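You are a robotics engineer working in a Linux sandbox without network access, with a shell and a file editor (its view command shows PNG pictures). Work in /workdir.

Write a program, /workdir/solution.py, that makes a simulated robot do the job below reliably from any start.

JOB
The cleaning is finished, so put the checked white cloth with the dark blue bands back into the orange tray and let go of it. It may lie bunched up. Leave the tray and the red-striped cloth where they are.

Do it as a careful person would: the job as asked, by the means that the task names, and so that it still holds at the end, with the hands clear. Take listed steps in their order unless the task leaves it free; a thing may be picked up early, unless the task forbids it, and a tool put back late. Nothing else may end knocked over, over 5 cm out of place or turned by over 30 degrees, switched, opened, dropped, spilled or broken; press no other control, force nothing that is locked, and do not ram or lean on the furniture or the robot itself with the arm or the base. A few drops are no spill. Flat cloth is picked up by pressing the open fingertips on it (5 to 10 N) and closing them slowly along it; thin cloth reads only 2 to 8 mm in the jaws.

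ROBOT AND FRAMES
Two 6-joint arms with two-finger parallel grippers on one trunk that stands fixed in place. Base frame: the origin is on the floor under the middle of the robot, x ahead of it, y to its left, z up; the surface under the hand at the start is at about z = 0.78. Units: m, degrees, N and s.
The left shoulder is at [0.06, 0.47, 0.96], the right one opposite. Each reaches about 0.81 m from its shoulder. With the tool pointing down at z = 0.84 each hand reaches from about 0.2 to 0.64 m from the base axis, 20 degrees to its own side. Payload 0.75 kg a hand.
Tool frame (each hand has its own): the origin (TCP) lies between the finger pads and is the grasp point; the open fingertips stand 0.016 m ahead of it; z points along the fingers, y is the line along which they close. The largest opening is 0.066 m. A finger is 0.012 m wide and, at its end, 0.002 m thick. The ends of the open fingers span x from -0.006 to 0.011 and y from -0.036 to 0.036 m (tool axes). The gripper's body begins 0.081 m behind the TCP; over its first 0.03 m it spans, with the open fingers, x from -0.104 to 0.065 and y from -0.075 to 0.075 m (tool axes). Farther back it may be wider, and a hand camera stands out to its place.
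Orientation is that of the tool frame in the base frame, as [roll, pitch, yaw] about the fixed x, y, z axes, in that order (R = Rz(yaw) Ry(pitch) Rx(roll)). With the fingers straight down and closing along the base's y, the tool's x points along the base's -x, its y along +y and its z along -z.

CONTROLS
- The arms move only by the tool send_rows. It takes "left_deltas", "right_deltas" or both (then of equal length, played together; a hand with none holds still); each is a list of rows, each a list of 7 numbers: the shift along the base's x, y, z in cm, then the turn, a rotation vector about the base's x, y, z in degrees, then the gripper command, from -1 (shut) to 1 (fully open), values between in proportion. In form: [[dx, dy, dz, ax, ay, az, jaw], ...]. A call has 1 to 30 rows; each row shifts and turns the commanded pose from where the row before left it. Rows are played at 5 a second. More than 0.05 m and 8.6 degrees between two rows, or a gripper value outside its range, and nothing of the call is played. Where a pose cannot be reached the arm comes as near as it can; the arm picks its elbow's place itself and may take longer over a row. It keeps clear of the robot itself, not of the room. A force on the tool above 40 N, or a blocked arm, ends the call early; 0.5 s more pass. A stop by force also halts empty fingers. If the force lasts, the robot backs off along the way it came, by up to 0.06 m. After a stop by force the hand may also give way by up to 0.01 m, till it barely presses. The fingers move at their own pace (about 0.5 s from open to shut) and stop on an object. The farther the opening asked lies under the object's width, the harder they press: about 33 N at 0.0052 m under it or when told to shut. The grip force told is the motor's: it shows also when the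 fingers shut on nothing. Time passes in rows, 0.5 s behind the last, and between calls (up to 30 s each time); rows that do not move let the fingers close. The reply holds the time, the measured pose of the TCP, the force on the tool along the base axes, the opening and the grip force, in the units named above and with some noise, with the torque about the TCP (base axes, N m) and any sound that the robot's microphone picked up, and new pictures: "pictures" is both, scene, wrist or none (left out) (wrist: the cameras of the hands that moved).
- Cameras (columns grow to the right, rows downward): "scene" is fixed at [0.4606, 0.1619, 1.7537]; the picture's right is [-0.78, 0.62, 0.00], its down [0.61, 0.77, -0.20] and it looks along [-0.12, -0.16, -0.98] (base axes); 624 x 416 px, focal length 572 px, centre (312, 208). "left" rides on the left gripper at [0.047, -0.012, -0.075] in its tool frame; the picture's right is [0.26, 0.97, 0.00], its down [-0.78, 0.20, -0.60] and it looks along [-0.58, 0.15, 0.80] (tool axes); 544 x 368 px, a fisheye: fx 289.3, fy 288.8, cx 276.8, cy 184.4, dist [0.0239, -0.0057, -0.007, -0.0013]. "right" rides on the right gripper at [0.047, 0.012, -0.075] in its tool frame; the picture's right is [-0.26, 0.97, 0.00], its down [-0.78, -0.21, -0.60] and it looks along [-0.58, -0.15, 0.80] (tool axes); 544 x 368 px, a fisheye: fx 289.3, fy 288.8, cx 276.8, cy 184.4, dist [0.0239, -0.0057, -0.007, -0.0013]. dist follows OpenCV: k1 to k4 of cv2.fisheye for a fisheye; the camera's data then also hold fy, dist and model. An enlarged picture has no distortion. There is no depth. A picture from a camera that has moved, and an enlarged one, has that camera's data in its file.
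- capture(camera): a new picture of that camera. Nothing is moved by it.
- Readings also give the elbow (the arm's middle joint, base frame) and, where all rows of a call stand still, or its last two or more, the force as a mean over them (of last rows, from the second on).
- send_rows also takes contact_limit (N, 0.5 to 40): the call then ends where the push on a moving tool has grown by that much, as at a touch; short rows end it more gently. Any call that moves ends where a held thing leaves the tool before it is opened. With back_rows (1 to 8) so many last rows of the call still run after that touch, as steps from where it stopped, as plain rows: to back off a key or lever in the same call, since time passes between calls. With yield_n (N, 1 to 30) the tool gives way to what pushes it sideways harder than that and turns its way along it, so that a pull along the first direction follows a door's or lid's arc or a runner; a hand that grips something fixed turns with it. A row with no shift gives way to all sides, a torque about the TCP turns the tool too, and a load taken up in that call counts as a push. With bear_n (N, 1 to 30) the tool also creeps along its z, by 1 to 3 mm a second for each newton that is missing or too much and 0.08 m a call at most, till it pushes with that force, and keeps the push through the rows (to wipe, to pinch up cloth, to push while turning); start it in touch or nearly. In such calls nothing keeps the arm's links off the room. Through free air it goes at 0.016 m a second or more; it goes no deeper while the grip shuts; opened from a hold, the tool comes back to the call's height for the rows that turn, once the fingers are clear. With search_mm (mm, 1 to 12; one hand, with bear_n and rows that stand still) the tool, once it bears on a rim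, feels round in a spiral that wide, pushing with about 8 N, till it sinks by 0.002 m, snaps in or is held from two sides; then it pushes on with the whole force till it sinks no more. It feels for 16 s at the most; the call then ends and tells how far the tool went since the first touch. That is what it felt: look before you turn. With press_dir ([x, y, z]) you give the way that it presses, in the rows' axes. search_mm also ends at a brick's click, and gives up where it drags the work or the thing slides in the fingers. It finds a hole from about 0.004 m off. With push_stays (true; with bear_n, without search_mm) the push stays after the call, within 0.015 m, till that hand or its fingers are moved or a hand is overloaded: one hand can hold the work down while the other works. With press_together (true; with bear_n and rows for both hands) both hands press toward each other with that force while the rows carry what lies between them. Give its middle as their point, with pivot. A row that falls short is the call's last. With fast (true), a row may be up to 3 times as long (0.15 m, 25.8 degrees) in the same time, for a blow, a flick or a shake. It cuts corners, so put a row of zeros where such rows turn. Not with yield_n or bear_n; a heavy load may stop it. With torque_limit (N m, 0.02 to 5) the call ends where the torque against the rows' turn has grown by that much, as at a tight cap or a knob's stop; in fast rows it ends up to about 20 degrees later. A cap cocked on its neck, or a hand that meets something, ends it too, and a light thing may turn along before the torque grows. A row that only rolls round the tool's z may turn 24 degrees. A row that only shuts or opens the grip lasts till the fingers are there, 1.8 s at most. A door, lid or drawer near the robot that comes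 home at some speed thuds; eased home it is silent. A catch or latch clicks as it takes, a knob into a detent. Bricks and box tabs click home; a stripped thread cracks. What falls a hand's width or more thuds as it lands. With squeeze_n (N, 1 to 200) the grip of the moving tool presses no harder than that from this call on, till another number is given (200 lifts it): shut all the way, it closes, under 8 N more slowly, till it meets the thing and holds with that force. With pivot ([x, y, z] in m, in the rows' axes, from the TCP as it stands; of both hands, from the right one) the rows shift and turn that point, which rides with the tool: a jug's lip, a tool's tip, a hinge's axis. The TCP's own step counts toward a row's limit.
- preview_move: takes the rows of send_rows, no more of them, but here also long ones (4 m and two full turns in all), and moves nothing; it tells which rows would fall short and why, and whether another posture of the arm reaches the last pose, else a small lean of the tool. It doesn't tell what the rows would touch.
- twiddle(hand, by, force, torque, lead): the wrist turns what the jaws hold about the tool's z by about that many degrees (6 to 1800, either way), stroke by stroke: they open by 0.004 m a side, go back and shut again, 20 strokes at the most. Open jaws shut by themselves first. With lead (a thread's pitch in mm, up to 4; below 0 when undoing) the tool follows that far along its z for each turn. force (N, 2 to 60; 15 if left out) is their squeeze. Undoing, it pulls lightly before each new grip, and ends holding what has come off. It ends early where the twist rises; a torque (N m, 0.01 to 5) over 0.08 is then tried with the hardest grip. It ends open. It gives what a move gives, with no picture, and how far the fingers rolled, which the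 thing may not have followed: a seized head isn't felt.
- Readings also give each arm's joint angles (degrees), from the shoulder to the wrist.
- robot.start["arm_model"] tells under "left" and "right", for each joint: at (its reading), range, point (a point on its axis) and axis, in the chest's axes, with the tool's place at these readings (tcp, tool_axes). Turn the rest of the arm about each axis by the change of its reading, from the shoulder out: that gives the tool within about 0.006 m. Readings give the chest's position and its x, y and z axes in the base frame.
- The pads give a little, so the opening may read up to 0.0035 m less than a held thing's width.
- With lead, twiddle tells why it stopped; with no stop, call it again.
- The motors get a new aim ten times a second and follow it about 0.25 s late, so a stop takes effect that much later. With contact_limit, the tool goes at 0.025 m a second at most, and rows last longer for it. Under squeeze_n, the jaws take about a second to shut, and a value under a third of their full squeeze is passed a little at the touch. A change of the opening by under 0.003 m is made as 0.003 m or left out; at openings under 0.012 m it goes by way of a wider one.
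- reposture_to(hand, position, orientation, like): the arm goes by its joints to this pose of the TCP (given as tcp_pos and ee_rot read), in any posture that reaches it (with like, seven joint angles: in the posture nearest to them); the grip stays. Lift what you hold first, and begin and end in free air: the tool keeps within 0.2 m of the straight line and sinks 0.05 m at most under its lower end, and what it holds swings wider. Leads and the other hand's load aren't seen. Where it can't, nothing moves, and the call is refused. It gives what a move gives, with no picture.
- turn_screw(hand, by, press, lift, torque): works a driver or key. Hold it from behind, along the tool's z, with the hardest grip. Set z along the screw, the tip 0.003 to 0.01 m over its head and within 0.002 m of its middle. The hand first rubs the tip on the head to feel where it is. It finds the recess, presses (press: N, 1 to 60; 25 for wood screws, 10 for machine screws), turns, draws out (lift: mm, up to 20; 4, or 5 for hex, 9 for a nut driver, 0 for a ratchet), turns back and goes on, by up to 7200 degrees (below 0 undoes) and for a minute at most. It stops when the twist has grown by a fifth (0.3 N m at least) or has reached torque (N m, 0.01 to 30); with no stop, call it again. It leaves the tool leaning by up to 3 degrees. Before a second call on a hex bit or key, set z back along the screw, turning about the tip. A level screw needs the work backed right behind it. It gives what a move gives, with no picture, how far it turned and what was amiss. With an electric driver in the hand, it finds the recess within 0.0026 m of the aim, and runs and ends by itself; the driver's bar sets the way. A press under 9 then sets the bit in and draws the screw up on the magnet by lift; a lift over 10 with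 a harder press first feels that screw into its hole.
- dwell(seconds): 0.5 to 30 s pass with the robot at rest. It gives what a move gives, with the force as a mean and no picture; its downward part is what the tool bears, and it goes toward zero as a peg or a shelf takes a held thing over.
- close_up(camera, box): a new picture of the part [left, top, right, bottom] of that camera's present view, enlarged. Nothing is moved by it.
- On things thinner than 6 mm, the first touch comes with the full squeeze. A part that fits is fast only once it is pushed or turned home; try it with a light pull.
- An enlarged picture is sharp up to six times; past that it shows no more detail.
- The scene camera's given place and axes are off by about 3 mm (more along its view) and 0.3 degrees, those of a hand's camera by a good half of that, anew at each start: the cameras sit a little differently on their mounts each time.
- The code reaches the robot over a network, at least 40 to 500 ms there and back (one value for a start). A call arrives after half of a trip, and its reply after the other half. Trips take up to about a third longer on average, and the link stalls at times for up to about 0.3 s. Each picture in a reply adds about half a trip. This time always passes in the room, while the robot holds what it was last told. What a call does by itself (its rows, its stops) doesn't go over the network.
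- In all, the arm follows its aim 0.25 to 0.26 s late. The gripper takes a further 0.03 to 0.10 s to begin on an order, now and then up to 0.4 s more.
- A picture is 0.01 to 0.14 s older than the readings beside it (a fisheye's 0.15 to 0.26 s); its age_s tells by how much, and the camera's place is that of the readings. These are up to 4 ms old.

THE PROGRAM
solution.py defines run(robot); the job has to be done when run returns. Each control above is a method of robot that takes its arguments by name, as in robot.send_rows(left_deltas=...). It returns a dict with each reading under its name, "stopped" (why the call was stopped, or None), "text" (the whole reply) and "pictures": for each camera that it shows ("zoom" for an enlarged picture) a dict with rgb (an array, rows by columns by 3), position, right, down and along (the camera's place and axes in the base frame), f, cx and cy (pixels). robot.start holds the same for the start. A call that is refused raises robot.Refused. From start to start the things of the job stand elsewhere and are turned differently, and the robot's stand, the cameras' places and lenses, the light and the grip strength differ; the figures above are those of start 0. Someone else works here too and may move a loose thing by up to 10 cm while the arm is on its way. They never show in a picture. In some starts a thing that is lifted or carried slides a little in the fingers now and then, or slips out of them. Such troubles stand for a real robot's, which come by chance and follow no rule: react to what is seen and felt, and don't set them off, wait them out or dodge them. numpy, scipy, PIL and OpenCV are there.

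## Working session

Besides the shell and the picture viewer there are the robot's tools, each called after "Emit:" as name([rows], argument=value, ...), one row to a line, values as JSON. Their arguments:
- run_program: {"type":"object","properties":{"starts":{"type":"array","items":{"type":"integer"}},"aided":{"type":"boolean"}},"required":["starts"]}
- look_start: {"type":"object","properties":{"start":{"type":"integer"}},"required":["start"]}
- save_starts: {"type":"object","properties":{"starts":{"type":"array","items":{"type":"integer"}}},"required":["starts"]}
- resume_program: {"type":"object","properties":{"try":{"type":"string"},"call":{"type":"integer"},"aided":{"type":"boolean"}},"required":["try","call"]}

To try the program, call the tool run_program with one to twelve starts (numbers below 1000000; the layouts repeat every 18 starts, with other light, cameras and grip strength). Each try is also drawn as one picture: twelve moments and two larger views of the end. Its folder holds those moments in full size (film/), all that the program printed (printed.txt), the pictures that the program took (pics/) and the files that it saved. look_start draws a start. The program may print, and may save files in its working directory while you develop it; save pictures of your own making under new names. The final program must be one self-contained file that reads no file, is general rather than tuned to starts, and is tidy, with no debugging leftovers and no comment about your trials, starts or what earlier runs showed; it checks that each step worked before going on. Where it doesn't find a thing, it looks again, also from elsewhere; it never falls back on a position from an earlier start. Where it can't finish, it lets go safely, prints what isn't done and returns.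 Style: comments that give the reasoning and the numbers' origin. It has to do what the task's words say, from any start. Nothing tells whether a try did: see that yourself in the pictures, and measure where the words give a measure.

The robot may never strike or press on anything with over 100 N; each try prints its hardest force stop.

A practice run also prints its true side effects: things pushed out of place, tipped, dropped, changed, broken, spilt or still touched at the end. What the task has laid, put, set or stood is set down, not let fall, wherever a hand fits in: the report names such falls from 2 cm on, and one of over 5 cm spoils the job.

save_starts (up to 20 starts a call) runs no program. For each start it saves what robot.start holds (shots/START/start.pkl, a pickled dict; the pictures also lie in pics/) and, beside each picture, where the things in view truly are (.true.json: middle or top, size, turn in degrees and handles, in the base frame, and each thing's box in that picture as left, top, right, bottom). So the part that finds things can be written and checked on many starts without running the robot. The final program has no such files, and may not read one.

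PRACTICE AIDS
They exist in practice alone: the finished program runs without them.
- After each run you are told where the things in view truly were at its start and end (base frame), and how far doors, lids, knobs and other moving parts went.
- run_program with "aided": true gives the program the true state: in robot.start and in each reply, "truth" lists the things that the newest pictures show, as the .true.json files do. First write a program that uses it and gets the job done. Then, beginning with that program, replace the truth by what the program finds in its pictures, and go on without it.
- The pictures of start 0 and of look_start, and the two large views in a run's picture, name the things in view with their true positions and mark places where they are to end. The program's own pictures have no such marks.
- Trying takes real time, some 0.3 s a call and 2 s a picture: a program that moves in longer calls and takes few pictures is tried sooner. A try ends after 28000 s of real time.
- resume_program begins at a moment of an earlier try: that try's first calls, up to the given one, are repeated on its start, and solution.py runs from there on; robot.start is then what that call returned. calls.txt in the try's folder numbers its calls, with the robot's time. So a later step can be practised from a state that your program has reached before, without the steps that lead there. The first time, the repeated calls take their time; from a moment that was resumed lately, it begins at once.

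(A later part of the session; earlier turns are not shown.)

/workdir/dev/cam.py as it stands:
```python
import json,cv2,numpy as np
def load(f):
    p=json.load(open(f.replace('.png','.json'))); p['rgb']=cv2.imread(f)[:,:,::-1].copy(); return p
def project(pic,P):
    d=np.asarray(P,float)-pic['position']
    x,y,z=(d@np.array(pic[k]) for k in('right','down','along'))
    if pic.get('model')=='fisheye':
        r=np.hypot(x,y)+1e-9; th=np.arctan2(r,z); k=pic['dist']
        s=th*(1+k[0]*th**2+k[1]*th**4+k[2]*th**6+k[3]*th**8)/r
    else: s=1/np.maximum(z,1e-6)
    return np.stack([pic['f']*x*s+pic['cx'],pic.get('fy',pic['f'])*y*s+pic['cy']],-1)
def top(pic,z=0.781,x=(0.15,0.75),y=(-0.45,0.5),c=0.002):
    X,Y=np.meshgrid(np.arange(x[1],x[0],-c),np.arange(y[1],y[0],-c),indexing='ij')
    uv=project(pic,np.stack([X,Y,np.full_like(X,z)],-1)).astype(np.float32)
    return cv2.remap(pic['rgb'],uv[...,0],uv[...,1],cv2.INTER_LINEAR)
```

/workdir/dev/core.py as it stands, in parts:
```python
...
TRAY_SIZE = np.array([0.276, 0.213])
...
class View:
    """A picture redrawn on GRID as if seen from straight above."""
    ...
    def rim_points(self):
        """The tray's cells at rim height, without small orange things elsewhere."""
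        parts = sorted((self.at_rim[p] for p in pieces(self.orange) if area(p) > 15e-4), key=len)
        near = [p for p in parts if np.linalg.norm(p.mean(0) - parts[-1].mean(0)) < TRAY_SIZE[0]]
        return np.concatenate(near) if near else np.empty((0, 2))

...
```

Emit:
run_program(starts=[2016,2017,2018,2019,2020,2021,2022,2023,2024])

```text
start 2016: the program ran to its end; ended at 66 s after 35 calls; force stops 0; side effects: none; picture: runs/016_start2016/film.png
truly, at the start (base frame, m): checked cloth middle [0.372, -0.162, 0.781], its own corners [[0.253, -0.057, 0.781], [0.248, -0.256, 0.781], [0.486, -0.262, 0.781], [0.491, -0.063, 0.781]], 100% lying open; tray top [0.331, 0.185, 0.784], turned 75.0 degrees; orange tray middle [0.331, 0.185, 0.809], turned 75.0 degrees; sponge middle [0.55, 0.22, 0.796]; nail brush middle [0.56, 0.31, 0.797], turned 5.0 degrees; yellow spray head middle [0.721, -0.112, 0.88], turned -170.0 degrees; red-striped cloth middle [0.615, 0.065, 0.781], its own corners [[0.504, 0.154, 0.782], [0.515, -0.039, 0.782], [0.725, -0.02, 0.781], [0.712, 0.17, 0.782]], 97% lying open; water sprayer middle [0.705, -0.115, 0.851], turned -170.0 degrees; red trigger middle [0.744, -0.108, 0.924], turned to -0.0 degrees (shut 0.0, open 20.0); bathroom cleaner trigger middle [0.743, 0.254, 1.005], turned to -0.0 degrees (shut 0.0, open 20.0)
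truly, at the end (base frame, m): checked cloth middle [0.327, 0.19, 0.802], its own corners [[0.352, 0.228, 0.785], [0.285, 0.126, 0.787], [0.342, 0.228, 0.785], [0.349, 0.24, 0.788]], 27% lying open; tray top [0.331, 0.185, 0.784], turned 75.0 degrees; laundry capsule middle [0.541, 0.583, 0.794], turned 4.0 degrees; empty soap carton middle [0.556, 0.434, 0.797], turned -104.0 degrees; laundry capsule middle [0.539, 0.626, 0.794], turned -2.0 degrees; capsule box middle [0.57, 0.605, 0.8], turned -90.0 degrees; laundry capsule middle [0.601, 0.584, 0.794], turned -4.0 degrees; nail brush middle [0.56, 0.31, 0.797], turned 5.0 degrees; laundry capsule middle [0.6, 0.627, 0.794], turned 3.0 degrees; orange tray middle [0.331, 0.185, 0.809], turned 75.0 degrees; sponge middle [0.55, 0.22, 0.796]; blue bath jug middle [0.73, 0.518, 0.84], turned -150.0 degrees
truly, parts that move: red trigger turns from 0 (shut) to 20 (open) degrees: -0 at the start, -0 to -0 on the way, -0 at the end; bathroom cleaner trigger turns from 0 (shut) to 20 (open) degrees: -0 at the start, -0 to -0 on the way, -0 at the end; left cupboard door turns from 0 (shut) to 100 (open) degrees: 0 at the start, 0 to 0 on the way, 0 at the end; top counter drawer slides from 0 (shut) to 420 (open) mm: 0 at the start, 0 to 0 on the way, 0 at the end
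Done: the checked cloth lies in the orange tray and the hands are clear.

start 2017: the program ran to its end; ended at 72 s after 36 calls; force stops 0; side effects: none; picture: runs/016_start2017/film.png
truly, at the start (base frame, m): checked cloth middle [0.373, -0.162, 0.781], its own corners [[0.253, -0.057, 0.781], [0.248, -0.256, 0.781], [0.486, -0.262, 0.781], [0.491, -0.063, 0.781]], 100% lying open; tray top [0.342, 0.173, 0.784], turned 83.0 degrees; orange tray middle [0.342, 0.173, 0.809], turned 83.0 degrees; sponge middle [0.55, 0.22, 0.796]; nail brush middle [0.56, 0.31, 0.797], turned 5.0 degrees; red-striped cloth middle [0.615, 0.065, 0.781], its own corners [[0.504, 0.154, 0.782], [0.516, -0.039, 0.782], [0.725, -0.02, 0.781], [0.712, 0.17, 0.782]], 97% lying open; yellow spray head middle [0.721, -0.112, 0.88], turned -170.0 degrees; red trigger middle [0.744, -0.108, 0.924], turned to -0.0 degrees (shut 0.0, open 20.0); water sprayer middle [0.705, -0.115, 0.851], turned -170.0 degrees; bathroom cleaner trigger middle [0.742, 0.254, 1.005], turned to -0.0 degrees (shut 0.0, open 20.0)
truly, at the end (base frame, m): checked cloth middle [0.346, 0.177, 0.801], its own corners [[0.329, 0.25, 0.787], [0.318, 0.111, 0.787], [0.385, 0.163, 0.786], [0.359, 0.235, 0.789]], 36% lying open; tray top [0.342, 0.173, 0.784], turned 83.0 degrees; empty soap carton middle [0.556, 0.434, 0.797], turned -104.0 degrees; capsule box middle [0.57, 0.605, 0.8], turned -90.0 degrees; nail brush middle [0.56, 0.31, 0.797], turned 5.0 degrees; laundry capsule middle [0.6, 0.627, 0.794], turned 3.0 degrees; orange tray middle [0.342, 0.173, 0.809], turned 83.0 degrees; sponge middle [0.55, 0.22, 0.796]; blue bath jug middle [0.73, 0.518, 0.84], turned -150.0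 degrees
truly, parts that move: red trigger turns from 0 (shut) to 20 (open) degrees: -0 at the start, -0 to -0 on the way, -0 at the end; bathroom cleaner trigger turns from 0 (shut) to 20 (open) degrees: -0 at the start, -0 to -0 on the way, -0 at the end; left cupboard door turns from 0 (shut) to 100 (open) degrees: 0 at the start, 0 to 0 on the way, 0 at the end; top counter drawer slides from 0 (shut) to 420 (open) mm: 0 at the start, 0 to 0 on the way, 0 at the end
Done: the checked cloth lies in the orange tray and the hands are clear.

start 2018: the program ran to its end; ended at 63 s after 35 calls; force stops 0; side effects: none; picture: runs/016_start2018/film.png
truly, at the start (base frame, m): checked cloth middle [0.372, -0.162, 0.781], its own corners [[0.253, -0.057, 0.781], [0.248, -0.256, 0.781], [0.486, -0.262, 0.781], [0.491, -0.063, 0.781]], 100% lying open; tray top [0.317, 0.111, 0.784], turned 90.0 degrees; sponge middle [0.55, 0.22, 0.796]; orange tray middle [0.317, 0.111, 0.809], turned 90.0 degrees; nail brush middle [0.56, 0.31, 0.797], turned 5.0 degrees; red-striped cloth middle [0.615, 0.065, 0.781], its own corners [[0.504, 0.154, 0.782], [0.515, -0.039, 0.782], [0.725, -0.02, 0.781], [0.712, 0.17, 0.782]], 97% lying open; bathroom cleaner trigger middle [0.743, 0.254, 1.005], turned to -0.0 degrees (shut 0.0, open 20.0); empty soap carton middle [0.556, 0.434, 0.797], turned -104.0 degrees; bathroom cleaner middle [0.755, 0.22, 0.915], turned -70.0 degrees; yellow spray head middle [0.721, -0.112, 0.88], turned -170.0 degrees; water sprayer middle [0.705, -0.115, 0.851], turned -170.0 degrees; toothbrush middle [0.76, 0.34, 0.788], turned -8.0 degrees; toothbrush middle [0.765, 0.385, 0.788], turned 5.0 degrees; laundry capsule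 middle [0.541, 0.583, 0.794], turned 4.0 degrees
truly, at the end (base frame, m): checked cloth middle [0.348, 0.102, 0.803], its own corners [[0.375, 0.126, 0.793], [0.339, 0.055, 0.792], [0.38, 0.097, 0.785], [0.314, 0.172, 0.786]], 27% lying open; tray top [0.317, 0.111, 0.784], turned 90.0 degrees; laundry capsule middle [0.541, 0.583, 0.794], turned 4.0 degrees; empty soap carton middle [0.556, 0.434, 0.797], turned -104.0 degrees; laundry capsule middle [0.539, 0.626, 0.794], turned -2.0 degrees; capsule box middle [0.57, 0.605, 0.8], turned -90.0 degrees; laundry capsule middle [0.601, 0.584, 0.794], turned -4.0 degrees; nail brush middle [0.56, 0.31, 0.797], turned 5.0 degrees; laundry capsule middle [0.6, 0.627, 0.794], turned 3.0 degrees; sponge middle [0.55, 0.22, 0.796]; blue bath jug middle [0.73, 0.518, 0.84], turned -150.0 degrees
truly, parts that move: bathroom cleaner trigger turns from 0 (shut) to 20 (open) degrees: -0 at the start, -0 to -0 on the way, -0 at the end
Done: the checked cloth lies in the orange tray and the hands are clear.

start 2019: the program ran to its end; ended at 76 s after 34 calls; force stops 0; side effects: none; picture: runs/016_start2019/film.png
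truly, at the start (base frame, m): checked cloth middle [0.372, -0.162, 0.781], its own corners [[0.253, -0.057, 0.781], [0.248, -0.256, 0.781], [0.486, -0.262, 0.781], [0.491, -0.063, 0.781]], 100% lying open; tray top [0.348, 0.14, 0.784], turned 84.0 degrees; orange tray middle [0.348, 0.14, 0.809], turned 84.0 degrees; sponge middle [0.55, 0.22, 0.796]; nail brush middle [0.56, 0.31, 0.797], turned 5.0 degrees; red-striped cloth middle [0.615, 0.065, 0.781], its own corners [[0.504, 0.154, 0.782], [0.515, -0.039, 0.782], [0.725, -0.02, 0.781], [0.712, 0.17, 0.782]], 97% lying open; bathroom cleaner trigger middle [0.743, 0.254, 1.005], turned to -0.0 degrees (shut 0.0, open 20.0); yellow spray head middle [0.721, -0.112, 0.88], turned -170.0 degrees; empty soap carton middle [0.556, 0.434, 0.797], turned -104.0 degrees; water sprayer middle [0.705, -0.115, 0.851], turned -170.0 degrees; red trigger middle [0.744, -0.108, 0.924], turned to -0.0 degrees (shut 0.0, open 20.0); bathroom cleaner middle [0.755, 0.22, 0.915], turned -70.0 degrees
truly, at the end (base frame, m): checked cloth middle [0.341, 0.15, 0.803], its own corners [[0.382, 0.203, 0.785], [0.333, 0.094, 0.79], [0.353, 0.172, 0.785], [0.373, 0.199, 0.789]], 23% lying open; tray top [0.348, 0.14, 0.784], turned 84.0 degrees; laundry capsule middle [0.541, 0.583, 0.794], turned 4.0 degrees; empty soap carton middle [0.556, 0.434, 0.797], turned -104.0 degrees; laundry capsule middle [0.539, 0.626, 0.794], turned -2.0 degrees; capsule box middle [0.57, 0.605, 0.8], turned -90.0 degrees; laundry capsule middle [0.601, 0.584, 0.794], turned -4.0 degrees; nail brush middle [0.56, 0.31, 0.797], turned 5.0 degrees; laundry capsule middle [0.6, 0.627, 0.794], turned 3.0 degrees; sponge middle [0.55, 0.22, 0.796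]; blue bath jug middle [0.73, 0.518, 0.84], turned -150.0 degrees; orange tray middle [0.348, 0.14, 0.809], turned 84.0 degrees
truly, parts that move: bathroom cleaner trigger turns from 0 (shut) to 20 (open) degrees: -0 at the start, -0 to -0 on the way, -0 at the end; red trigger turns from 0 (shut) to 20 (open) degrees: -0 at the start, -0 to -0 on the way, -0 at the end; left cupboard door turns from 0 (shut) to 100 (open) degrees: 0 at the start, 0 to 0 on the way, 0 at the end; top counter drawer slides from 0 (shut) to 420 (open) mm: 0 at the start, 0 to 0 on the way, 0 at the end
Done: the checked cloth lies in the orange tray and the hands are clear.

start 2020: the program ran to its end; ended at 62 s after 35 calls; force stops 0; side effects: none; picture: runs/016_start2020/film.png
truly, at the start (base frame, m): checked cloth middle [0.372, -0.112, 0.781], its own corners [[0.253, -0.007, 0.781], [0.248, -0.206, 0.781], [0.486, -0.212, 0.781], [0.491, -0.013, 0.781]], 100% lying open; tray top [0.357, 0.104, 0.784], turned -179.0 degrees; orange tray middle [0.357, 0.104, 0.809], turned -179.0 degrees; sponge middle [0.55, 0.27, 0.796]; red-striped cloth middle [0.615, 0.115, 0.781], its own corners [[0.504, 0.204, 0.782], [0.516, 0.011, 0.782], [0.725, 0.03, 0.781], [0.712, 0.22, 0.782]], 97% lying open; nail brush middle [0.56, 0.36, 0.797], turned 5.0 degrees; yellow spray head middle [0.721, -0.062, 0.88], turned -170.0 degrees; bathroom cleaner trigger middle [0.743, 0.304, 1.005], turned to -0.0 degrees (shut 0.0, open 20.0)
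truly, at the end (base frame, m): checked cloth middle [0.344, 0.104, 0.798], its own corners [[0.351, 0.147, 0.785], [0.311, 0.051, 0.789], [0.376, 0.095, 0.785], [0.342, 0.161, 0.787]], 32% lying open; tray top [0.357, 0.104, 0.784], turned -179.0 degrees; empty soap carton middle [0.556, 0.484, 0.797], turned -104.0 degrees; laundry capsule middle [0.541, 0.633, 0.794], turned 4.0 degrees; nail brush middle [0.56, 0.36, 0.797], turned 5.0 degrees; laundry capsule middle [0.539, 0.676, 0.794], turned -2.0 degrees; capsule box middle [0.57, 0.655, 0.8], turned -90.0 degrees; laundry capsule middle [0.601, 0.634, 0.794], turned -4.0 degrees; laundry capsule middle [0.6, 0.677, 0.794], turned 3.0 degrees; sponge middle [0.55, 0.27, 0.796]; bathroom cleaner trigger middle [0.743, 0.304, 1.005], turned to -0.0 degrees (shut 0.0, open 20.0)
truly, parts that move: bathroom cleaner trigger turns from 0 (shut) to 20 (open) degrees: -0 at the start, -0 to -0 on the way, -0 at the end; red trigger turns from 0 (shut) to 20 (open) degrees: -0 at the start, -0 to -0 on the way, -0 at the end; left cupboard door turns from 0 (shut) to 100 (open) degrees: 0 at the start, 0 to 0 on the way, 0 at the end; top counter drawer slides from 0 (shut) to 420 (open) mm: 0 at the start, 0 to 0 on the way, 0 at the end
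Done: the checked cloth lies in the orange tray and the hands are clear.

start 2021: the program ran to its end; ended at 72 s after 35 calls; force stops 0; side effects: none; picture: runs/016_start2021/film.png
truly, at the start (base frame, m): checked cloth middle [0.373, -0.112, 0.781], its own corners [[0.253, -0.007, 0.781], [0.248, -0.206, 0.781], [0.486, -0.212, 0.781], [0.491, -0.013, 0.781]], 100% lying open; tray top [0.352, 0.144, 0.784], turned 84.0 degrees; orange tray middle [0.352, 0.144, 0.809], turned 84.0 degrees; sponge middle [0.55, 0.27, 0.796]; yellow spray head middle [0.721, -0.062, 0.88], turned -170.0 degrees; nail brush middle [0.56, 0.36, 0.797], turned 5.0 degrees; red-striped cloth middle [0.615, 0.115, 0.781], its own corners [[0.504, 0.204, 0.782], [0.516, 0.011, 0.782], [0.725, 0.03, 0.781], [0.712, 0.22, 0.782]], 97% lying open; water sprayer middle [0.705, -0.065, 0.851], turned -170.0 degrees; red trigger middle [0.744, -0.058, 0.924], turned to -0.0 degrees (shut 0.0, open 20.0)
truly, at the end (base frame, m): checked cloth middle [0.343, 0.152, 0.804], its own corners [[0.347, 0.17, 0.786], [0.318, 0.106, 0.786], [0.381, 0.128, 0.788], [0.334, 0.199, 0.79]], 27% lying open; tray top [0.352, 0.144, 0.784], turned 84.0 degrees; empty soap carton middle [0.556, 0.484, 0.797], turned -104.0 degrees; nail brush middle [0.56, 0.36, 0.797], turned 5.0 degrees; capsule box middle [0.57, 0.655, 0.8], turned -90.0 degrees; laundry capsule middle [0.601, 0.634, 0.794], turned -4.0 degrees; sponge middle [0.55, 0.27, 0.796]; laundry capsule middle [0.6, 0.677, 0.794], turned 3.0 degrees; bathroom cleaner trigger middle [0.742, 0.304, 1.005], turned to -0.0 degrees (shut 0.0, open 20.0); orange tray middle [0.352, 0.144, 0.809], turned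 84.0 degrees
truly, parts that move: red trigger turns from 0 (shut) to 20 (open) degrees: -0 at the start, -0 to -0 on the way, -0 at the end; bathroom cleaner trigger turns from 0 (shut) to 20 (open) degrees: -0 at the start, -0 to -0 on the way, -0 at the end; left cupboard door turns from 0 (shut) to 100 (open) degrees: 0 at the start, 0 to 0 on the way, 0 at the end; top counter drawer slides from 0 (shut) to 420 (open) mm: 0 at the start, 0 to 0 on the way, 0 at the end
Done: the checked cloth lies in the orange tray and the hands are clear.

start 2022: the program ran to its end; ended at 101 s after 54 calls; force stops 0; side effects: none; picture: runs/016_start2022/film.png
truly, at the start (base frame, m): checked cloth middle [0.373, -0.162, 0.781], its own corners [[0.253, -0.057, 0.781], [0.248, -0.256, 0.781], [0.486, -0.262, 0.781], [0.491, -0.063, 0.781]], 100% lying open; tray top [0.359, 0.172, 0.784], turned -87.0 degrees; orange tray middle [0.359, 0.172, 0.809], turned -87.0 degrees; sponge middle [0.55, 0.22, 0.796]; nail brush middle [0.56, 0.31, 0.797], turned 5.0 degrees; bathroom cleaner trigger middle [0.742, 0.254, 1.005], turned to -0.0 degrees (shut 0.0, open 20.0); empty soap carton middle [0.556, 0.434, 0.797], turned -104.0 degrees; red-striped cloth middle [0.615, 0.065, 0.781], its own corners [[0.504, 0.154, 0.782], [0.516, -0.039, 0.782], [0.725, -0.02, 0.781], [0.712, 0.17, 0.782]], 97% lying open; bathroom cleaner middle [0.755, 0.22, 0.915], turned -70.0 degrees; laundry capsule middle [0.541, 0.583, 0.794], turned 4.0 degrees
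truly, at the end (base frame, m): checked cloth middle [0.357, 0.187, 0.8], its own corners [[0.406, 0.209, 0.786], [0.347, 0.132, 0.788], [0.391, 0.13, 0.785], [0.336, 0.215, 0.79]], 21% lying open; tray top [0.359, 0.172, 0.784], turned -87.0 degrees; laundry capsule middle [0.541, 0.583, 0.794], turned 4.0 degrees; empty soap carton middle [0.556, 0.434, 0.797], turned -104.0 degrees; laundry capsule middle [0.539, 0.626, 0.794], turned -2.0 degrees; capsule box middle [0.57, 0.605, 0.8], turned -90.0 degrees; laundry capsule middle [0.601, 0.584, 0.794], turned -4.0 degrees; nail brush middle [0.56, 0.31, 0.797], turned 5.0 degrees; laundry capsule middle [0.6, 0.627, 0.794], turned 3.0 degrees; orange tray middle [0.359, 0.172, 0.809], turned -87.0 degrees; sponge middle [0.55, 0.22, 0.796]; blue bath jug middle [0.73, 0.518, 0.84], turned -150.0 degrees
truly, parts that move: bathroom cleaner trigger turns from 0 (shut) to 20 (open) degrees: -0 at the start, -0 to -0 on the way, -0 at the end; red trigger turns from 0 (shut) to 20 (open) degrees: -0 at the start, -0 to -0 on the way, -0 at the end; left cupboard door turns from 0 (shut) to 100 (open) degrees: 0 at the start, 0 to 0 on the way, 0 at the end; top counter drawer slides from 0 (shut) to 420 (open) mm: 0 at the start, 0 to 0 on the way, 0 at the end
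Done: the checked cloth lies in the orange tray and the hands are clear.

start 2023: the program ran to its end; ended at 64 s after 35 calls; force stops 0; side effects: none; picture: runs/016_start2023/film.png
truly, at the start (base frame, m): checked cloth middle [0.423, -0.162, 0.781], its own corners [[0.303, -0.057, 0.781], [0.298, -0.256, 0.781], [0.536, -0.262, 0.781], [0.541, -0.063, 0.781]], 100% lying open; tray top [0.384, 0.118, 0.784], turned -83.0 degrees; orange tray middle [0.384, 0.118, 0.809], turned -83.0 degrees; yellow spray head middle [0.771, -0.112, 0.88], turned -170.0 degrees; water sprayer middle [0.755, -0.115, 0.851], turned -170.0 degrees; red trigger middle [0.794, -0.108, 0.924], turned to -0.0 degrees (shut 0.0, open 20.0); red-striped cloth middle [0.665, 0.065, 0.781], its own corners [[0.554, 0.154, 0.782], [0.566, -0.039, 0.782], [0.775, -0.02, 0.781], [0.762, 0.17, 0.782]], 97% lying open
truly, at the end (base frame, m): checked cloth middle [0.392, 0.127, 0.804], its own corners [[0.414, 0.133, 0.79], [0.397, 0.08, 0.79], [0.441, 0.07, 0.785], [0.374, 0.182, 0.788]], 27% lying open; tray top [0.384, 0.118, 0.784], turned -83.0 degrees; laundry capsule middle [0.591, 0.583, 0.794], turned 4.0 degrees; empty soap carton middle [0.606, 0.434, 0.797], turned -104.0 degrees; laundry capsule middle [0.589, 0.626, 0.794], turned -2.0 degrees; capsule box middle [0.62, 0.605, 0.8], turned -90.0 degrees; laundry capsule middle [0.651, 0.584, 0.794], turned -4.0 degrees; nail brush middle [0.61, 0.31, 0.797], turned 5.0 degrees; laundry capsule middle [0.65, 0.627, 0.794], turned 3.0 degrees
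truly, parts that move: red trigger turns from 0 (shut) to 20 (open) degrees: -0 at the start, -0 to -0 on the way, -0 at the end; left cupboard door turns from 0 (shut) to 100 (open) degrees: 0 at the start, 0 to 0 on the way, 0 at the end; bathroom cleaner trigger turns from 0 (shut) to 20 (open) degrees: -0 at the start, -0 to -0 on the way, -0 at the end; top counter drawer slides from 0 (shut) to 420 (open) mm: 0 at the start, 0 to 0 on the way, 0 at the end
Done: the checked cloth lies in the orange tray and the hands are clear.

start 2024: the program ran to its end; ended at 72 s after 34 calls; force stops 0; side effects: none; picture: runs/016_start2024/film.png
truly, at the start (base frame, m): checked cloth middle [0.372, -0.162, 0.781], its own corners [[0.253, -0.057, 0.781], [0.248, -0.256, 0.781], [0.486, -0.262, 0.781], [0.491, -0.063, 0.781]], 100% lying open; tray top [0.311, 0.09, 0.784], turned -89.0 degrees; orange tray middle [0.311, 0.09, 0.809], turned -89.0 degrees; sponge middle [0.55, 0.22, 0.796]; yellow spray head middle [0.721, -0.112, 0.88], turned -170.0 degrees; nail brush middle [0.56, 0.31, 0.797], turned 5.0 degrees; red-striped cloth middle [0.615, 0.065, 0.781], its own corners [[0.504, 0.154, 0.782], [0.515, -0.039, 0.782], [0.725, -0.02, 0.781], [0.712, 0.17, 0.782]], 97% lying open; water sprayer middle [0.705, -0.115, 0.851], turned -170.0 degrees; red trigger middle [0.744, -0.108, 0.924], turned to -0.0 degrees (shut 0.0, open 20.0); bathroom cleaner trigger middle [0.743, 0.254, 1.005], turned to -0.0 degrees (shut 0.0, open 20.0)
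truly, at the end (base frame, m): checked cloth middle [0.284, 0.103, 0.798], its own corners [[0.315, 0.129, 0.785], [0.295, 0.053, 0.789], [0.311, 0.103, 0.785], [0.284, 0.149, 0.789]], 25% lying open; tray top [0.311, 0.09, 0.784], turned -89.0 degrees; laundry capsule middle [0.541, 0.583, 0.794], turned 4.0 degrees; empty soap carton middle [0.556, 0.434, 0.797], turned -104.0 degrees; capsule box middle [0.57, 0.605, 0.8], turned -90.0 degrees; laundry capsule middle [0.601, 0.584, 0.794], turned -4.0 degrees; nail brush middle [0.56, 0.31, 0.797], turned 5.0 degrees; laundry capsule middle [0.6, 0.627, 0.794], turned 3.0 degrees; sponge middle [0.55, 0.22, 0.796]; blue bath jug middle [0.73, 0.518, 0.84], turned -150.0 degrees
truly, parts that move: red trigger turns from 0 (shut) to 20 (open) degrees: -0 at the start, -0 to -0 on the way, -0 at the end; bathroom cleaner trigger turns from 0 (shut) to 20 (open) degrees: -0 at the start, -0 to -0 on the way, -0 at the end; left cupboard door turns from 0 (shut) to 100 (open) degrees: 0 at the start, 0 to 0 on the way, 0 at the end; top counter drawer slides from 0 (shut) to 420 (open) mm: 0 at the start, 0 to 0 on the way, 0 at the end
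Done: the checked cloth lies in the orange tray and the hands are clear.
```

Emit:
run_program(starts=[2025,2026,2027,2028,2029,2030,2031,2032,2033])

```text
start 2025: the program ran to its end; ended at 113 s after 54 calls; force stops 0; side effects: none; picture: runs/017_start2025/film.png
truly, at the start (base frame, m): checked cloth middle [0.423, -0.112, 0.781], its own corners [[0.303, -0.007, 0.781], [0.298, -0.206, 0.781], [0.536, -0.212, 0.781], [0.541, -0.013, 0.781]], 100% lying open; tray top [0.369, 0.254, 0.784], turned -89.0 degrees; orange tray middle [0.369, 0.254, 0.809], turned -89.0 degrees; sponge middle [0.6, 0.27, 0.796]; nail brush middle [0.61, 0.36, 0.797], turned 5.0 degrees; red-striped cloth middle [0.665, 0.115, 0.781], its own corners [[0.554, 0.204, 0.782], [0.566, 0.011, 0.782], [0.775, 0.03, 0.781], [0.762, 0.22, 0.782]], 97% lying open; bathroom cleaner trigger middle [0.792, 0.304, 1.005], turned to -0.0 degrees (shut 0.0, open 20.0); empty soap carton middle [0.606, 0.484, 0.797], turned -104.0 degrees; yellow spray head middle [0.771, -0.062, 0.88], turned -170.0 degrees
truly, at the end (base frame, m): checked cloth middle [0.352, 0.263, 0.801], its own corners [[0.339, 0.267, 0.785], [0.347, 0.233, 0.792], [0.418, 0.23, 0.785], [0.357, 0.329, 0.786]], 27% lying open; orange tray middle [0.369, 0.254, 0.809], turned -89.0 degrees; empty soap carton middle [0.606, 0.484, 0.797], turned -104.0 degrees; laundry capsule middle [0.591, 0.633, 0.794], turned 4.0 degrees; nail brush middle [0.61, 0.36, 0.797], turned 5.0 degrees; laundry capsule middle [0.589, 0.676, 0.794], turned -2.0 degrees; capsule box middle [0.62, 0.655, 0.8], turned -90.0 degrees; laundry capsule middle [0.651, 0.634, 0.794], turned -4.0 degrees; sponge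 middle [0.6, 0.27, 0.796]; laundry capsule middle [0.65, 0.677, 0.794], turned 3.0 degrees
truly, parts that move: bathroom cleaner trigger turns from 0 (shut) to 20 (open) degrees: -0 at the start, -0 to -0 on the way, -0 at the end; red trigger turns from 0 (shut) to 20 (open) degrees: -0 at the start, -0 to -0 on the way, -0 at the end; left cupboard door turns from 0 (shut) to 100 (open) degrees: 0 at the start, 0 to 0 on the way, 0 at the end; top counter drawer slides from 0 (shut) to 420 (open) mm: 0 at the start, 0 to 0 on the way, 0 at the end
Done: the checked cloth lies in the orange tray and the hands are clear.

start 2026: the program ran to its end; ended at 58 s after 34 calls; force stops 0; side effects: none; picture: runs/017_start2026/film.png
truly, at the start (base frame, m): checked cloth middle [0.373, -0.162, 0.781], its own corners [[0.253, -0.057, 0.781], [0.248, -0.256, 0.781], [0.486, -0.262, 0.781], [0.491, -0.063, 0.781]], 100% lying open; tray top [0.34, 0.117, 0.784], turned 74.0 degrees; orange tray middle [0.34, 0.117, 0.809], turned 74.0 degrees; yellow spray head middle [0.721, -0.112, 0.88], turned -170.0 degrees; water sprayer middle [0.705, -0.115, 0.851], turned -170.0 degrees; red trigger middle [0.744, -0.108, 0.924], turned to -0.0 degrees (shut 0.0, open 20.0); sponge middle [0.55, 0.22, 0.796]; red-striped cloth middle [0.615, 0.065, 0.781], its own corners [[0.504, 0.154, 0.782], [0.516, -0.039, 0.782], [0.725, -0.02, 0.781], [0.712, 0.17, 0.782]], 97% lying open; nail brush middle [0.56, 0.31, 0.797], turned 5.0 degrees
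truly, at the end (base frame, m): checked cloth middle [0.327, 0.124, 0.799], its own corners [[0.341, 0.135, 0.785], [0.32, 0.058, 0.79], [0.381, 0.13, 0.789], [0.341, 0.197, 0.789]], 30% lying open; tray top [0.34, 0.117, 0.784], turned 74.0 degrees; empty soap carton middle [0.556, 0.434, 0.797], turned -104.0 degrees; capsule box middle [0.57, 0.605, 0.8], turned -90.0 degrees; laundry capsule middle [0.601, 0.584, 0.794], turned -4.0 degrees; nail brush middle [0.56, 0.31, 0.797], turned 5.0 degrees; sponge middle [0.55, 0.22, 0.796]; blue bath jug middle [0.73, 0.518, 0.84], turned -150.0 degrees
truly, parts that move: red trigger turns from 0 (shut) to 20 (open) degrees: -0 at the start, -0 to -0 on the way, -0 at the end; left cupboard door turns from 0 (shut) to 100 (open) degrees: 0 at the start, 0 to 0 on the way, 0 at the end; bathroom cleaner trigger turns from 0 (shut) to 20 (open) degrees: -0 at the start, -0 to -0 on the way, -0 at the end; top counter drawer slides from 0 (shut) to 420 (open) mm: 0 at the start, 0 to 0 on the way, 0 at the end
Done: the checked cloth lies in the orange tray and the hands are clear.

start 2027: the program ran to its end; ended at 65 s after 33 calls; force stops 0; side effects: none; picture: runs/017_start2027/film.png
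truly, at the start (base frame, m): checked cloth middle [0.372, -0.162, 0.781], its own corners [[0.253, -0.057, 0.781], [0.248, -0.256, 0.781], [0.486, -0.262, 0.781], [0.491, -0.063, 0.781]], 100% lying open; tray top [0.346, 0.094, 0.784], turned -88.0 degrees; orange tray middle [0.346, 0.094, 0.809], turned -88.0 degrees; sponge middle [0.55, 0.22, 0.796]; yellow spray head middle [0.721, -0.112, 0.88], turned -170.0 degrees; red-striped cloth middle [0.615, 0.065, 0.781], its own corners [[0.504, 0.154, 0.782], [0.515, -0.039, 0.782], [0.725, -0.02, 0.781], [0.712, 0.17, 0.782]], 97% lying open; nail brush middle [0.56, 0.31, 0.797], turned 5.0 degrees; water sprayer middle [0.705, -0.115, 0.851], turned -170.0 degrees; red trigger middle [0.744, -0.108, 0.924], turned to -0.0 degrees (shut 0.0, open 20.0); bathroom cleaner trigger middle [0.743, 0.254, 1.005], turned to -0.0 degrees (shut 0.0, open 20.0); bathroom cleaner middle [0.755, 0.22, 0.915], turned -70.0 degrees
truly, at the end (base frame, m): checked cloth middle [0.321, 0.097, 0.802], its own corners [[0.267, 0.146, 0.787], [0.315, 0.016, 0.785], [0.349, 0.1, 0.785], [0.319, 0.16, 0.789]], 28% lying open; tray top [0.346, 0.094, 0.784], turned -88.0 degrees; laundry capsule middle [0.541, 0.583, 0.794], turned 4.0 degrees; empty soap carton middle [0.556, 0.434, 0.797], turned -104.0 degrees; capsule box middle [0.57, 0.605, 0.8], turned -90.0 degrees; nail brush middle [0.56, 0.31, 0.797], turned 5.0 degrees; sponge middle [0.55, 0.22, 0.796]; blue bath jug middle [0.73, 0.518, 0.84], turned -150.0 degrees
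truly, parts that move: red trigger turns from 0 (shut) to 20 (open) degrees: -0 at the start, -0 to -0 on the way, -0 at the end; bathroom cleaner trigger turns from 0 (shut) to 20 (open) degrees: -0 at the start, -0 to -0 on the way, -0 at the end; top counter drawer slides from 0 (shut) to 420 (open) mm: 0 at the start, 0 to 0 on the way, 0 at the end
Done: the checked cloth lies in the orange tray and the hands are clear.

start 2028: the program ran to its end; ended at 70 s after 32 calls; force stops 0; side effects: none; picture: runs/017_start2028/film.png
truly, at the start (base frame, m): checked cloth middle [0.422, -0.162, 0.781], its own corners [[0.303, -0.057, 0.781], [0.298, -0.256, 0.781], [0.536, -0.262, 0.781], [0.541, -0.063, 0.781]], 100% lying open; tray top [0.389, 0.133, 0.784], turned -75.0 degrees; orange tray middle [0.389, 0.133, 0.809], turned -75.0 degrees; sponge middle [0.6, 0.22, 0.796]; nail brush middle [0.61, 0.31, 0.797], turned 5.0 degrees; red-striped cloth middle [0.665, 0.065, 0.781], its own corners [[0.554, 0.154, 0.782], [0.565, -0.039, 0.782], [0.775, -0.02, 0.781], [0.762, 0.17, 0.782]], 97% lying open; empty soap carton middle [0.606, 0.434, 0.797], turned -104.0 degrees; bathroom cleaner trigger middle [0.793, 0.254, 1.005], turned to -0.0 degrees (shut 0.0, open 20.0); yellow spray head middle [0.771, -0.112, 0.88], turned -170.0 degrees; bathroom cleaner middle [0.805, 0.22, 0.915], turned -70.0 degrees; top counter drawer middle [0.504, 0.415, 0.63], slid to 0.0 (shut 0.0, open 0.42)
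truly, at the end (base frame, m): checked cloth middle [0.38, 0.141, 0.802], its own corners [[0.396, 0.201, 0.785], [0.35, 0.086, 0.789], [0.416, 0.156, 0.785], [0.345, 0.194, 0.787]], 29% lying open; tray top [0.389, 0.133, 0.784], turned -75.0 degrees; empty soap carton middle [0.606, 0.434, 0.797], turned -104.0 degrees; capsule box middle [0.62, 0.605, 0.8], turned -90.0 degrees; nail brush middle [0.61, 0.31, 0.797], turned 5.0 degrees
truly, parts that move: bathroom cleaner trigger turns from 0 (shut) to 20 (open) degrees: -0 at the start, -0 to -0 on the way, -0 at the end; top counter drawer slides from 0 (shut) to 420 (open) mm: 0 at the start, 0 to 0 on the way, 0 at the end; red trigger turns from 0 (shut) to 20 (open) degrees: -0 at the start, -0 to -0 on the way, -0 at the end; left cupboard door turns from 0 (shut) to 100 (open) degrees: 0 at the start, 0 to 0 on the way, 0 at the end
Done: the checked cloth lies in the orange tray and the hands are clear.

start 2029: the program ran to its end; ended at 101 s after 51 calls; force stops 0; side effects: none; picture: runs/017_start2029/film.png
truly, at the start (base frame, m): checked cloth middle [0.373, -0.112, 0.781], its own corners [[0.253, -0.007, 0.781], [0.248, -0.206, 0.781], [0.486, -0.212, 0.781], [0.491, -0.013, 0.781]], 100% lying open; tray top [0.328, 0.178, 0.784], turned 1.0 degrees; orange tray middle [0.328, 0.178, 0.809], turned 1.0 degrees; sponge middle [0.55, 0.27, 0.796]; yellow spray head middle [0.721, -0.062, 0.88], turned -170.0 degrees; nail brush middle [0.56, 0.36, 0.797], turned 5.0 degrees; water sprayer middle [0.705, -0.065, 0.851], turned -170.0 degrees; red-striped cloth middle [0.615, 0.115, 0.781], its own corners [[0.504, 0.204, 0.782], [0.516, 0.011, 0.782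], [0.725, 0.03, 0.781], [0.712, 0.22, 0.782]], 97% lying open
truly, at the end (base frame, m): checked cloth middle [0.329, 0.187, 0.8], its own corners [[0.31, 0.22, 0.785], [0.301, 0.145, 0.788], [0.292, 0.192, 0.785], [0.318, 0.22, 0.796]], 23% lying open; tray top [0.328, 0.178, 0.784], turned 1.0 degrees; empty soap carton middle [0.556, 0.484, 0.797], turned -104.0 degrees; nail brush middle [0.56, 0.36, 0.797], turned 5.0 degrees; capsule box middle [0.57, 0.655, 0.8], turned -90.0 degrees; laundry capsule middle [0.601, 0.634, 0.794], turned -4.0 degrees; sponge middle [0.55, 0.27, 0.796]; laundry capsule middle [0.6, 0.677, 0.794], turned 3.0 degrees; orange tray middle [0.328, 0.178, 0.809], turned 1.0 degrees; bathroom cleaner trigger middle [0.742, 0.304, 1.005], turned to -0.0 degrees (shut 0.0, open 20.0)
truly, parts that move: bathroom cleaner trigger turns from 0 (shut) to 20 (open) degrees: -0 at the start, -0 to -0 on the way, -0 at the end; left cupboard door turns from 0 (shut) to 100 (open) degrees: 0 at the start, 0 to 0 on the way, 0 at the end; top counter drawer slides from 0 (shut) to 420 (open) mm: 0 at the start, 0 to 0 on the way, 0 at the end
Done: the checked cloth lies in the orange tray and the hands are clear.

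start 2030: the program ran to its end; ended at 102 s after 52 calls; force stops 0; side effects: none; picture: runs/017_start2030/film.png
truly, at the start (base frame, m): checked cloth middle [0.373, -0.162, 0.781], its own corners [[0.253, -0.057, 0.781], [0.248, -0.256, 0.781], [0.486, -0.262, 0.781], [0.491, -0.063, 0.781]], 100% lying open; tray top [0.339, 0.217, 0.784], turned 1.0 degrees; orange tray middle [0.339, 0.217, 0.809], turned 1.0 degrees; sponge middle [0.55, 0.22, 0.796]; nail brush middle [0.56, 0.31, 0.797], turned 5.0 degrees; yellow spray head middle [0.721, -0.112, 0.88], turned -170.0 degrees; red-striped cloth middle [0.615, 0.065, 0.781], its own corners [[0.504, 0.154, 0.782], [0.516, -0.039, 0.782], [0.725, -0.02, 0.781], [0.712, 0.17, 0.782]], 97% lying open; bathroom cleaner trigger middle [0.742, 0.254, 1.005], turned to -0.0 degrees (shut 0.0, open 20.0); empty soap carton middle [0.556, 0.434, 0.797], turned -104.0 degrees; water sprayer middle [0.705, -0.115, 0.851], turned -170.0 degrees; bathroom cleaner middle [0.755, 0.22, 0.915], turned -70.0 degrees
truly, at the end (base frame, m): checked cloth middle [0.345, 0.199, 0.799], its own corners [[0.265, 0.225, 0.785], [0.375, 0.179, 0.794], [0.338, 0.182, 0.801], [0.339, 0.234, 0.787]], 24% lying open; tray top [0.339, 0.217, 0.784], turned 1.0 degrees; empty soap carton middle [0.556, 0.434, 0.797], turned -104.0 degrees; laundry capsule middle [0.539, 0.626, 0.794], turned -2.0 degrees; capsule box middle [0.57, 0.605, 0.8], turned -90.0 degrees; laundry capsule middle [0.601, 0.584, 0.794], turned -4.0 degrees; laundry capsule middle [0.6, 0.627, 0.794], turned 3.0 degrees; nail brush middle [0.56, 0.31, 0.797], turned 5.0 degrees; orange tray middle [0.339, 0.217, 0.809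], turned 1.0 degrees; sponge middle [0.55, 0.22, 0.796]; blue bath jug middle [0.73, 0.518, 0.84], turned -150.0 degrees
truly, parts that move: bathroom cleaner trigger turns from 0 (shut) to 20 (open) degrees: -0 at the start, -0 to -0 on the way, -0 at the end
Done: the checked cloth lies in the orange tray and the hands are clear.

start 2031: the program ran to its end; ended at 107 s after 53 calls; force stops 0; side effects: none; picture: runs/017_start2031/film.png
truly, at the start (base frame, m): checked cloth middle [0.372, -0.162, 0.781], its own corners [[0.253, -0.057, 0.781], [0.248, -0.256, 0.781], [0.486, -0.262, 0.781], [0.491, -0.063, 0.781]], 100% lying open; tray top [0.361, 0.251, 0.784], turned -90.0 degrees; orange tray middle [0.361, 0.251, 0.809], turned -90.0 degrees; sponge middle [0.55, 0.22, 0.796]; nail brush middle [0.56, 0.31, 0.797], turned 5.0 degrees; red-striped cloth middle [0.615, 0.065, 0.781], its own corners [[0.504, 0.154, 0.782], [0.515, -0.039, 0.782], [0.725, -0.02, 0.781], [0.712, 0.17, 0.782]], 97% lying open; bathroom cleaner trigger middle [0.743, 0.254, 1.005], turned to -0.0 degrees (shut 0.0, open 20.0); empty soap carton middle [0.556, 0.434, 0.797], turned -104.0 degrees; bathroom cleaner middle [0.755, 0.22, 0.915], turned -70.0 degrees; yellow spray head middle [0.721, -0.112, 0.88], turned -170.0 degrees
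truly, at the end (base frame, m): checked cloth middle [0.362, 0.245, 0.804], its own corners [[0.345, 0.28, 0.791], [0.353, 0.198, 0.802], [0.378, 0.262, 0.785], [0.338, 0.281, 0.787]], 26% lying open; tray top [0.361, 0.251, 0.784], turned -90.0 degrees; laundry capsule middle [0.541, 0.583, 0.794], turned 4.0 degrees; empty soap carton middle [0.556, 0.434, 0.797], turned -104.0 degrees; laundry capsule middle [0.539, 0.626, 0.794], turned -2.0 degrees; capsule box middle [0.57, 0.605, 0.8], turned -90.0 degrees; orange tray middle [0.361, 0.251, 0.809], turned -90.0 degrees; nail brush middle [0.56, 0.31, 0.797], turned 5.0 degrees; sponge middle [0.55, 0.22, 0.796]
truly, parts that move: bathroom cleaner trigger turns from 0 (shut) to 20 (open) degrees: -0 at the start, -0 to -0 on the way, -0 at the end; red trigger turns from 0 (shut) to 20 (open) degrees: -0 at the start, -0 to -0 on the way, -0 at the end
Done: the checked cloth lies in the orange tray and the hands are clear.

start 2032: the program ran to its end; ended at 94 s after 54 calls; force stops 0; side effects: none; picture: runs/017_start2032/film.png
truly, at the start (base frame, m): checked cloth middle [0.372, -0.112, 0.781], its own corners [[0.253, -0.007, 0.781], [0.248, -0.206, 0.781], [0.486, -0.212, 0.781], [0.491, -0.013, 0.781]], 100% lying open; tray top [0.339, 0.243, 0.784], turned 100.0 degrees; orange tray middle [0.339, 0.243, 0.809], turned 100.0 degrees; sponge middle [0.55, 0.27, 0.796]; nail brush middle [0.56, 0.36, 0.797], turned 5.0 degrees; bathroom cleaner trigger middle [0.743, 0.304, 1.005], turned to -0.0 degrees (shut 0.0, open 20.0); empty soap carton middle [0.556, 0.484, 0.797], turned -104.0 degrees; yellow spray head middle [0.721, -0.062, 0.88], turned -170.0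 degrees; red-striped cloth middle [0.615, 0.115, 0.781], its own corners [[0.504, 0.204, 0.782], [0.516, 0.011, 0.782], [0.725, 0.03, 0.781], [0.712, 0.22, 0.782]], 97% lying open; bathroom cleaner middle [0.755, 0.27, 0.915], turned -70.0 degrees; water sprayer middle [0.705, -0.065, 0.851], turned -170.0 degrees
truly, at the end (base frame, m): checked cloth middle [0.33, 0.247, 0.802], its own corners [[0.315, 0.26, 0.786], [0.344, 0.214, 0.791], [0.326, 0.236, 0.785], [0.297, 0.286, 0.79]], 22% lying open; empty soap carton middle [0.556, 0.484, 0.797], turned -104.0 degrees; nail brush middle [0.56, 0.36, 0.797], turned 5.0 degrees; orange tray middle [0.339, 0.243, 0.809], turned 100.0 degrees; capsule box middle [0.57, 0.655, 0.8], turned -90.0 degrees; sponge middle [0.55, 0.27, 0.796]
truly, parts that move: bathroom cleaner trigger turns from 0 (shut) to 20 (open) degrees: -0 at the start, -0 to -0 on the way, -0 at the end; top counter drawer slides from 0 (shut) to 420 (open) mm: 0 at the start, 0 to 0 on the way, 0 at the end; left cupboard door turns from 0 (shut) to 100 (open) degrees: 0 at the start, 0 to 0 on the way, 0 at the end; red trigger turns from 0 (shut) to 20 (open) degrees: -0 at the start, -0 to -0 on the way, -0 at the end
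Done: the checked cloth lies in the orange tray and the hands are clear.

start 2033: the program ran to its end; ended at 118 s after 53 calls; force stops 0; side effects: none; picture: runs/017_start2033/film.png
truly, at the start (base frame, m): checked cloth middle [0.372, -0.162, 0.781], its own corners [[0.253, -0.057, 0.781], [0.248, -0.256, 0.781], [0.486, -0.262, 0.781], [0.491, -0.063, 0.781]], 100% lying open; tray top [0.333, 0.193, 0.784], turned 78.0 degrees; orange tray middle [0.333, 0.193, 0.809], turned 78.0 degrees; sponge middle [0.55, 0.22, 0.796]; yellow spray head middle [0.721, -0.112, 0.88], turned -170.0 degrees; red-striped cloth middle [0.615, 0.065, 0.781], its own corners [[0.504, 0.154, 0.782], [0.515, -0.039, 0.782], [0.725, -0.02, 0.781], [0.712, 0.17, 0.782]], 97% lying open; nail brush middle [0.56, 0.31, 0.797], turned 5.0 degrees; water sprayer middle [0.705, -0.115, 0.851], turned -170.0 degrees; red trigger middle [0.744, -0.108, 0.924], turned to -0.0 degrees (shut 0.0, open 20.0); bathroom cleaner trigger middle [0.743, 0.254, 1.005], turned to -0.0 degrees (shut 0.0, open 20.0)
truly, at the end (base frame, m): checked cloth middle [0.324, 0.209, 0.801], its own corners [[0.342, 0.211, 0.785], [0.289, 0.201, 0.789], [0.405, 0.154, 0.788], [0.312, 0.259, 0.789]], 33% lying open; tray top [0.333, 0.193, 0.784], turned 78.0 degrees; empty soap carton middle [0.556, 0.434, 0.797], turned -104.0 degrees; nail brush middle [0.56, 0.31, 0.797], turned 5.0 degrees; orange tray middle [0.333, 0.193, 0.809], turned 78.0 degrees; sponge middle [0.55, 0.22, 0.796]
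truly, parts that move: red trigger turns from 0 (shut) to 20 (open) degrees: -0 at the start, -0 to -0 on the way, -0 at the end; bathroom cleaner trigger turns from 0 (shut) to 20 (open) degrees: -0 at the start, -0 to -0 on the way, -0 at the end; left cupboard door turns from 0 (shut) to 100 (open) degrees: 0 at the start, 0 to 0 on the way, 0 at the end
Done: the checked cloth lies in the orange tray and the hands are clear.
```

```bash
cd /workdir; cat dev/ends.py; python3 dev/ends.py 'runs/01[67]*'; cat runs/01[67]*/printed.txt | sort | uniq -c; cmp solution.py dev/core.py && echo identical
```

```text
import sys,glob; sys.path.insert(0,'dev')
from cam import load
from core import *
tiles=[]
for d in sorted(glob.glob(sys.argv[1]),key=lambda d:int(d.split('start')[1])):
    p=load(sorted(glob.glob(d+'/pics/*scene.png'))[-1]); tr=Tray(View(p).rim_points())
    u,v=project(p,at(tr.centre,0.8)); im=cv2.copyMakeBorder(p['rgb'],110,110,110,110,cv2.BORDER_CONSTANT)
    t=np.ascontiguousarray(im[int(v):int(v)+220,int(u):int(u)+220,::-1]); cv2.putText(t,d.split('start')[1],(3,14),0,0.5,(0,255,255)); tiles.append(t)
while len(tiles)%6: tiles.append(tiles[0]*0)
cv2.imwrite('dev/s.png',np.vstack([np.hstack(tiles[i:i+6]) for i in range(0,len(tiles),6)]))
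     18 Done: the checked cloth lies in the orange tray and the hands are clear.
identical
```

View /workdir/dev/s.png

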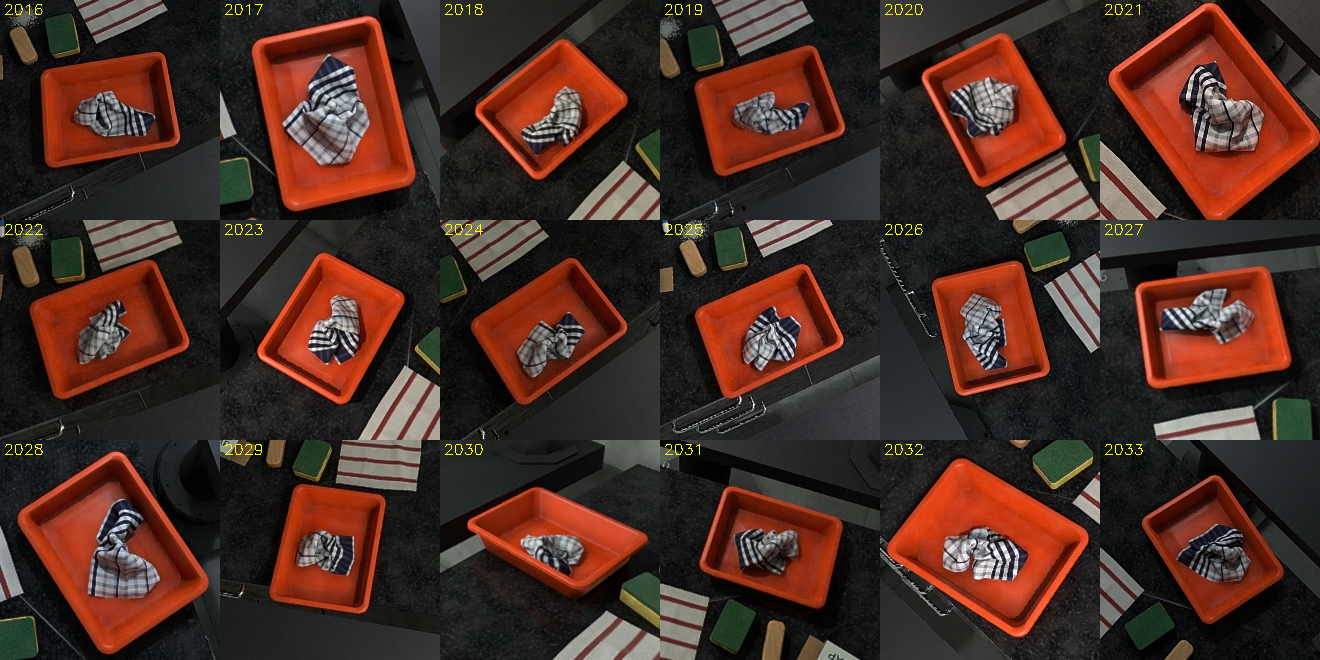

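```bash
cd /workdir; cat > dev/t8.py <<'E'
import sys,glob,json; sys.path.insert(0,'dev')
from cam import load
from core import *
rows={}
for d in sorted(glob.glob('runs/*start*')):
    s=int(d.split('start')[1])
    fs=sorted(glob.glob(d+'/pics/*scene.png'))
    if len(fs)<2 or not glob.glob(f'shots/{s%18}/pics/000_scene.true.json'): continue
    p=load(fs[1]); t=[t for t in json.load(open(f'shots/{s%18}/pics/000_scene.true.json'))['things'] if t['name']=='orange tray'][0]
    ray=np.array(t['centre'])-p['position']; ang=np.degrees(np.arctan2(np.hypot(*ray[:2]),-ray[2]))
    pts=View(p).rim_points()
    if not len(pts): continue
    c,size,_=cv2.minAreaRect(pts.astype(np.float32))
    rows[s]=(ang,np.round(p['position'],2),np.round(np.sort(size)[::-1]-TRAY_SIZE,3),np.round(np.array(c)-t['centre'][:2],3))
print(len(rows))
for s,r in sorted(rows.items(),key=lambda kv:-kv[1][0])[:16]: print(s,s%18,round(r[0]),*r[1:])
E
python3 dev/t8.py; ls runs/017_start2030/pics
```

```text
90
2030 14 56 [ 0.82 -0.43  1.36] [0.006 0.023] [ 0.009 -0.018]
67 13 22 [ 0.04 -0.03  1.68] [0.006 0.005] [ 0.    -0.002]
2018 2 22 [ 0.53 -0.17  1.7 ] [0.002 0.001] [0.003 0.003]
57 3 22 [0.02 0.01 1.68] [-0.     0.001] [-0.004 -0.004]
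33 15 21 [ 0.23 -0.09  1.74] [0.003 0.004] [ 0.002 -0.002]
2032 16 21 [ 0.18 -0.08  1.72] [0.005 0.004] [-0.001 -0.003]
1804 4 21 [ 0.56 -0.15  1.66] [0.    0.001] [-0.004 -0.001]
71 17 21 [0.02 0.06 1.71] [0.002 0.003] [ 0.001 -0.002]
1830 12 21 [ 0.7  -0.21  2.03] [0.002 0.002] [ 0.002 -0.013]
1 1 20 [0.02 0.11 1.69] [-0.     0.002] [ 0.    -0.004]
2022 6 20 [0.04 0.12 1.69] [0.003 0.005] [ 0.006 -0.001]
1800 0 20 [-0.12  0.16  2.03] [-0.     0.001] [-0.003 -0.002]
60 6 20 [0.04 0.13 1.69] [0.002 0.004] [-0.    -0.003]
76 4 20 [0.05 0.08 1.64] [0. 0.] [-0.    -0.004]
72 0 20 [0.01 0.14 1.7 ] [0.003 0.005] [0.004 0.002]
2031 15 20 [0.8  0.19 2.03] [-0.003  0.002] [-0.001  0.004]
000_left.json
000_left.png
000_right.json
000_right.png
000_scene.json
000_scene.png
004_scene.json
004_scene.png
006_scene.json
006_scene.png
007_right.json
007_right.png
029_scene.json
029_scene.png
031_scene.json
031_scene.png
033_scene.json
033_scene.png
039_scene.json
039_scene.png
041_scene.json
041_scene.png
042_left.json
042_left.png
052_scene.json
052_scene.png
055_scene.json
055_scene.png
057_scene.json
057_scene.png
063_scene.json
063_scene.png
```

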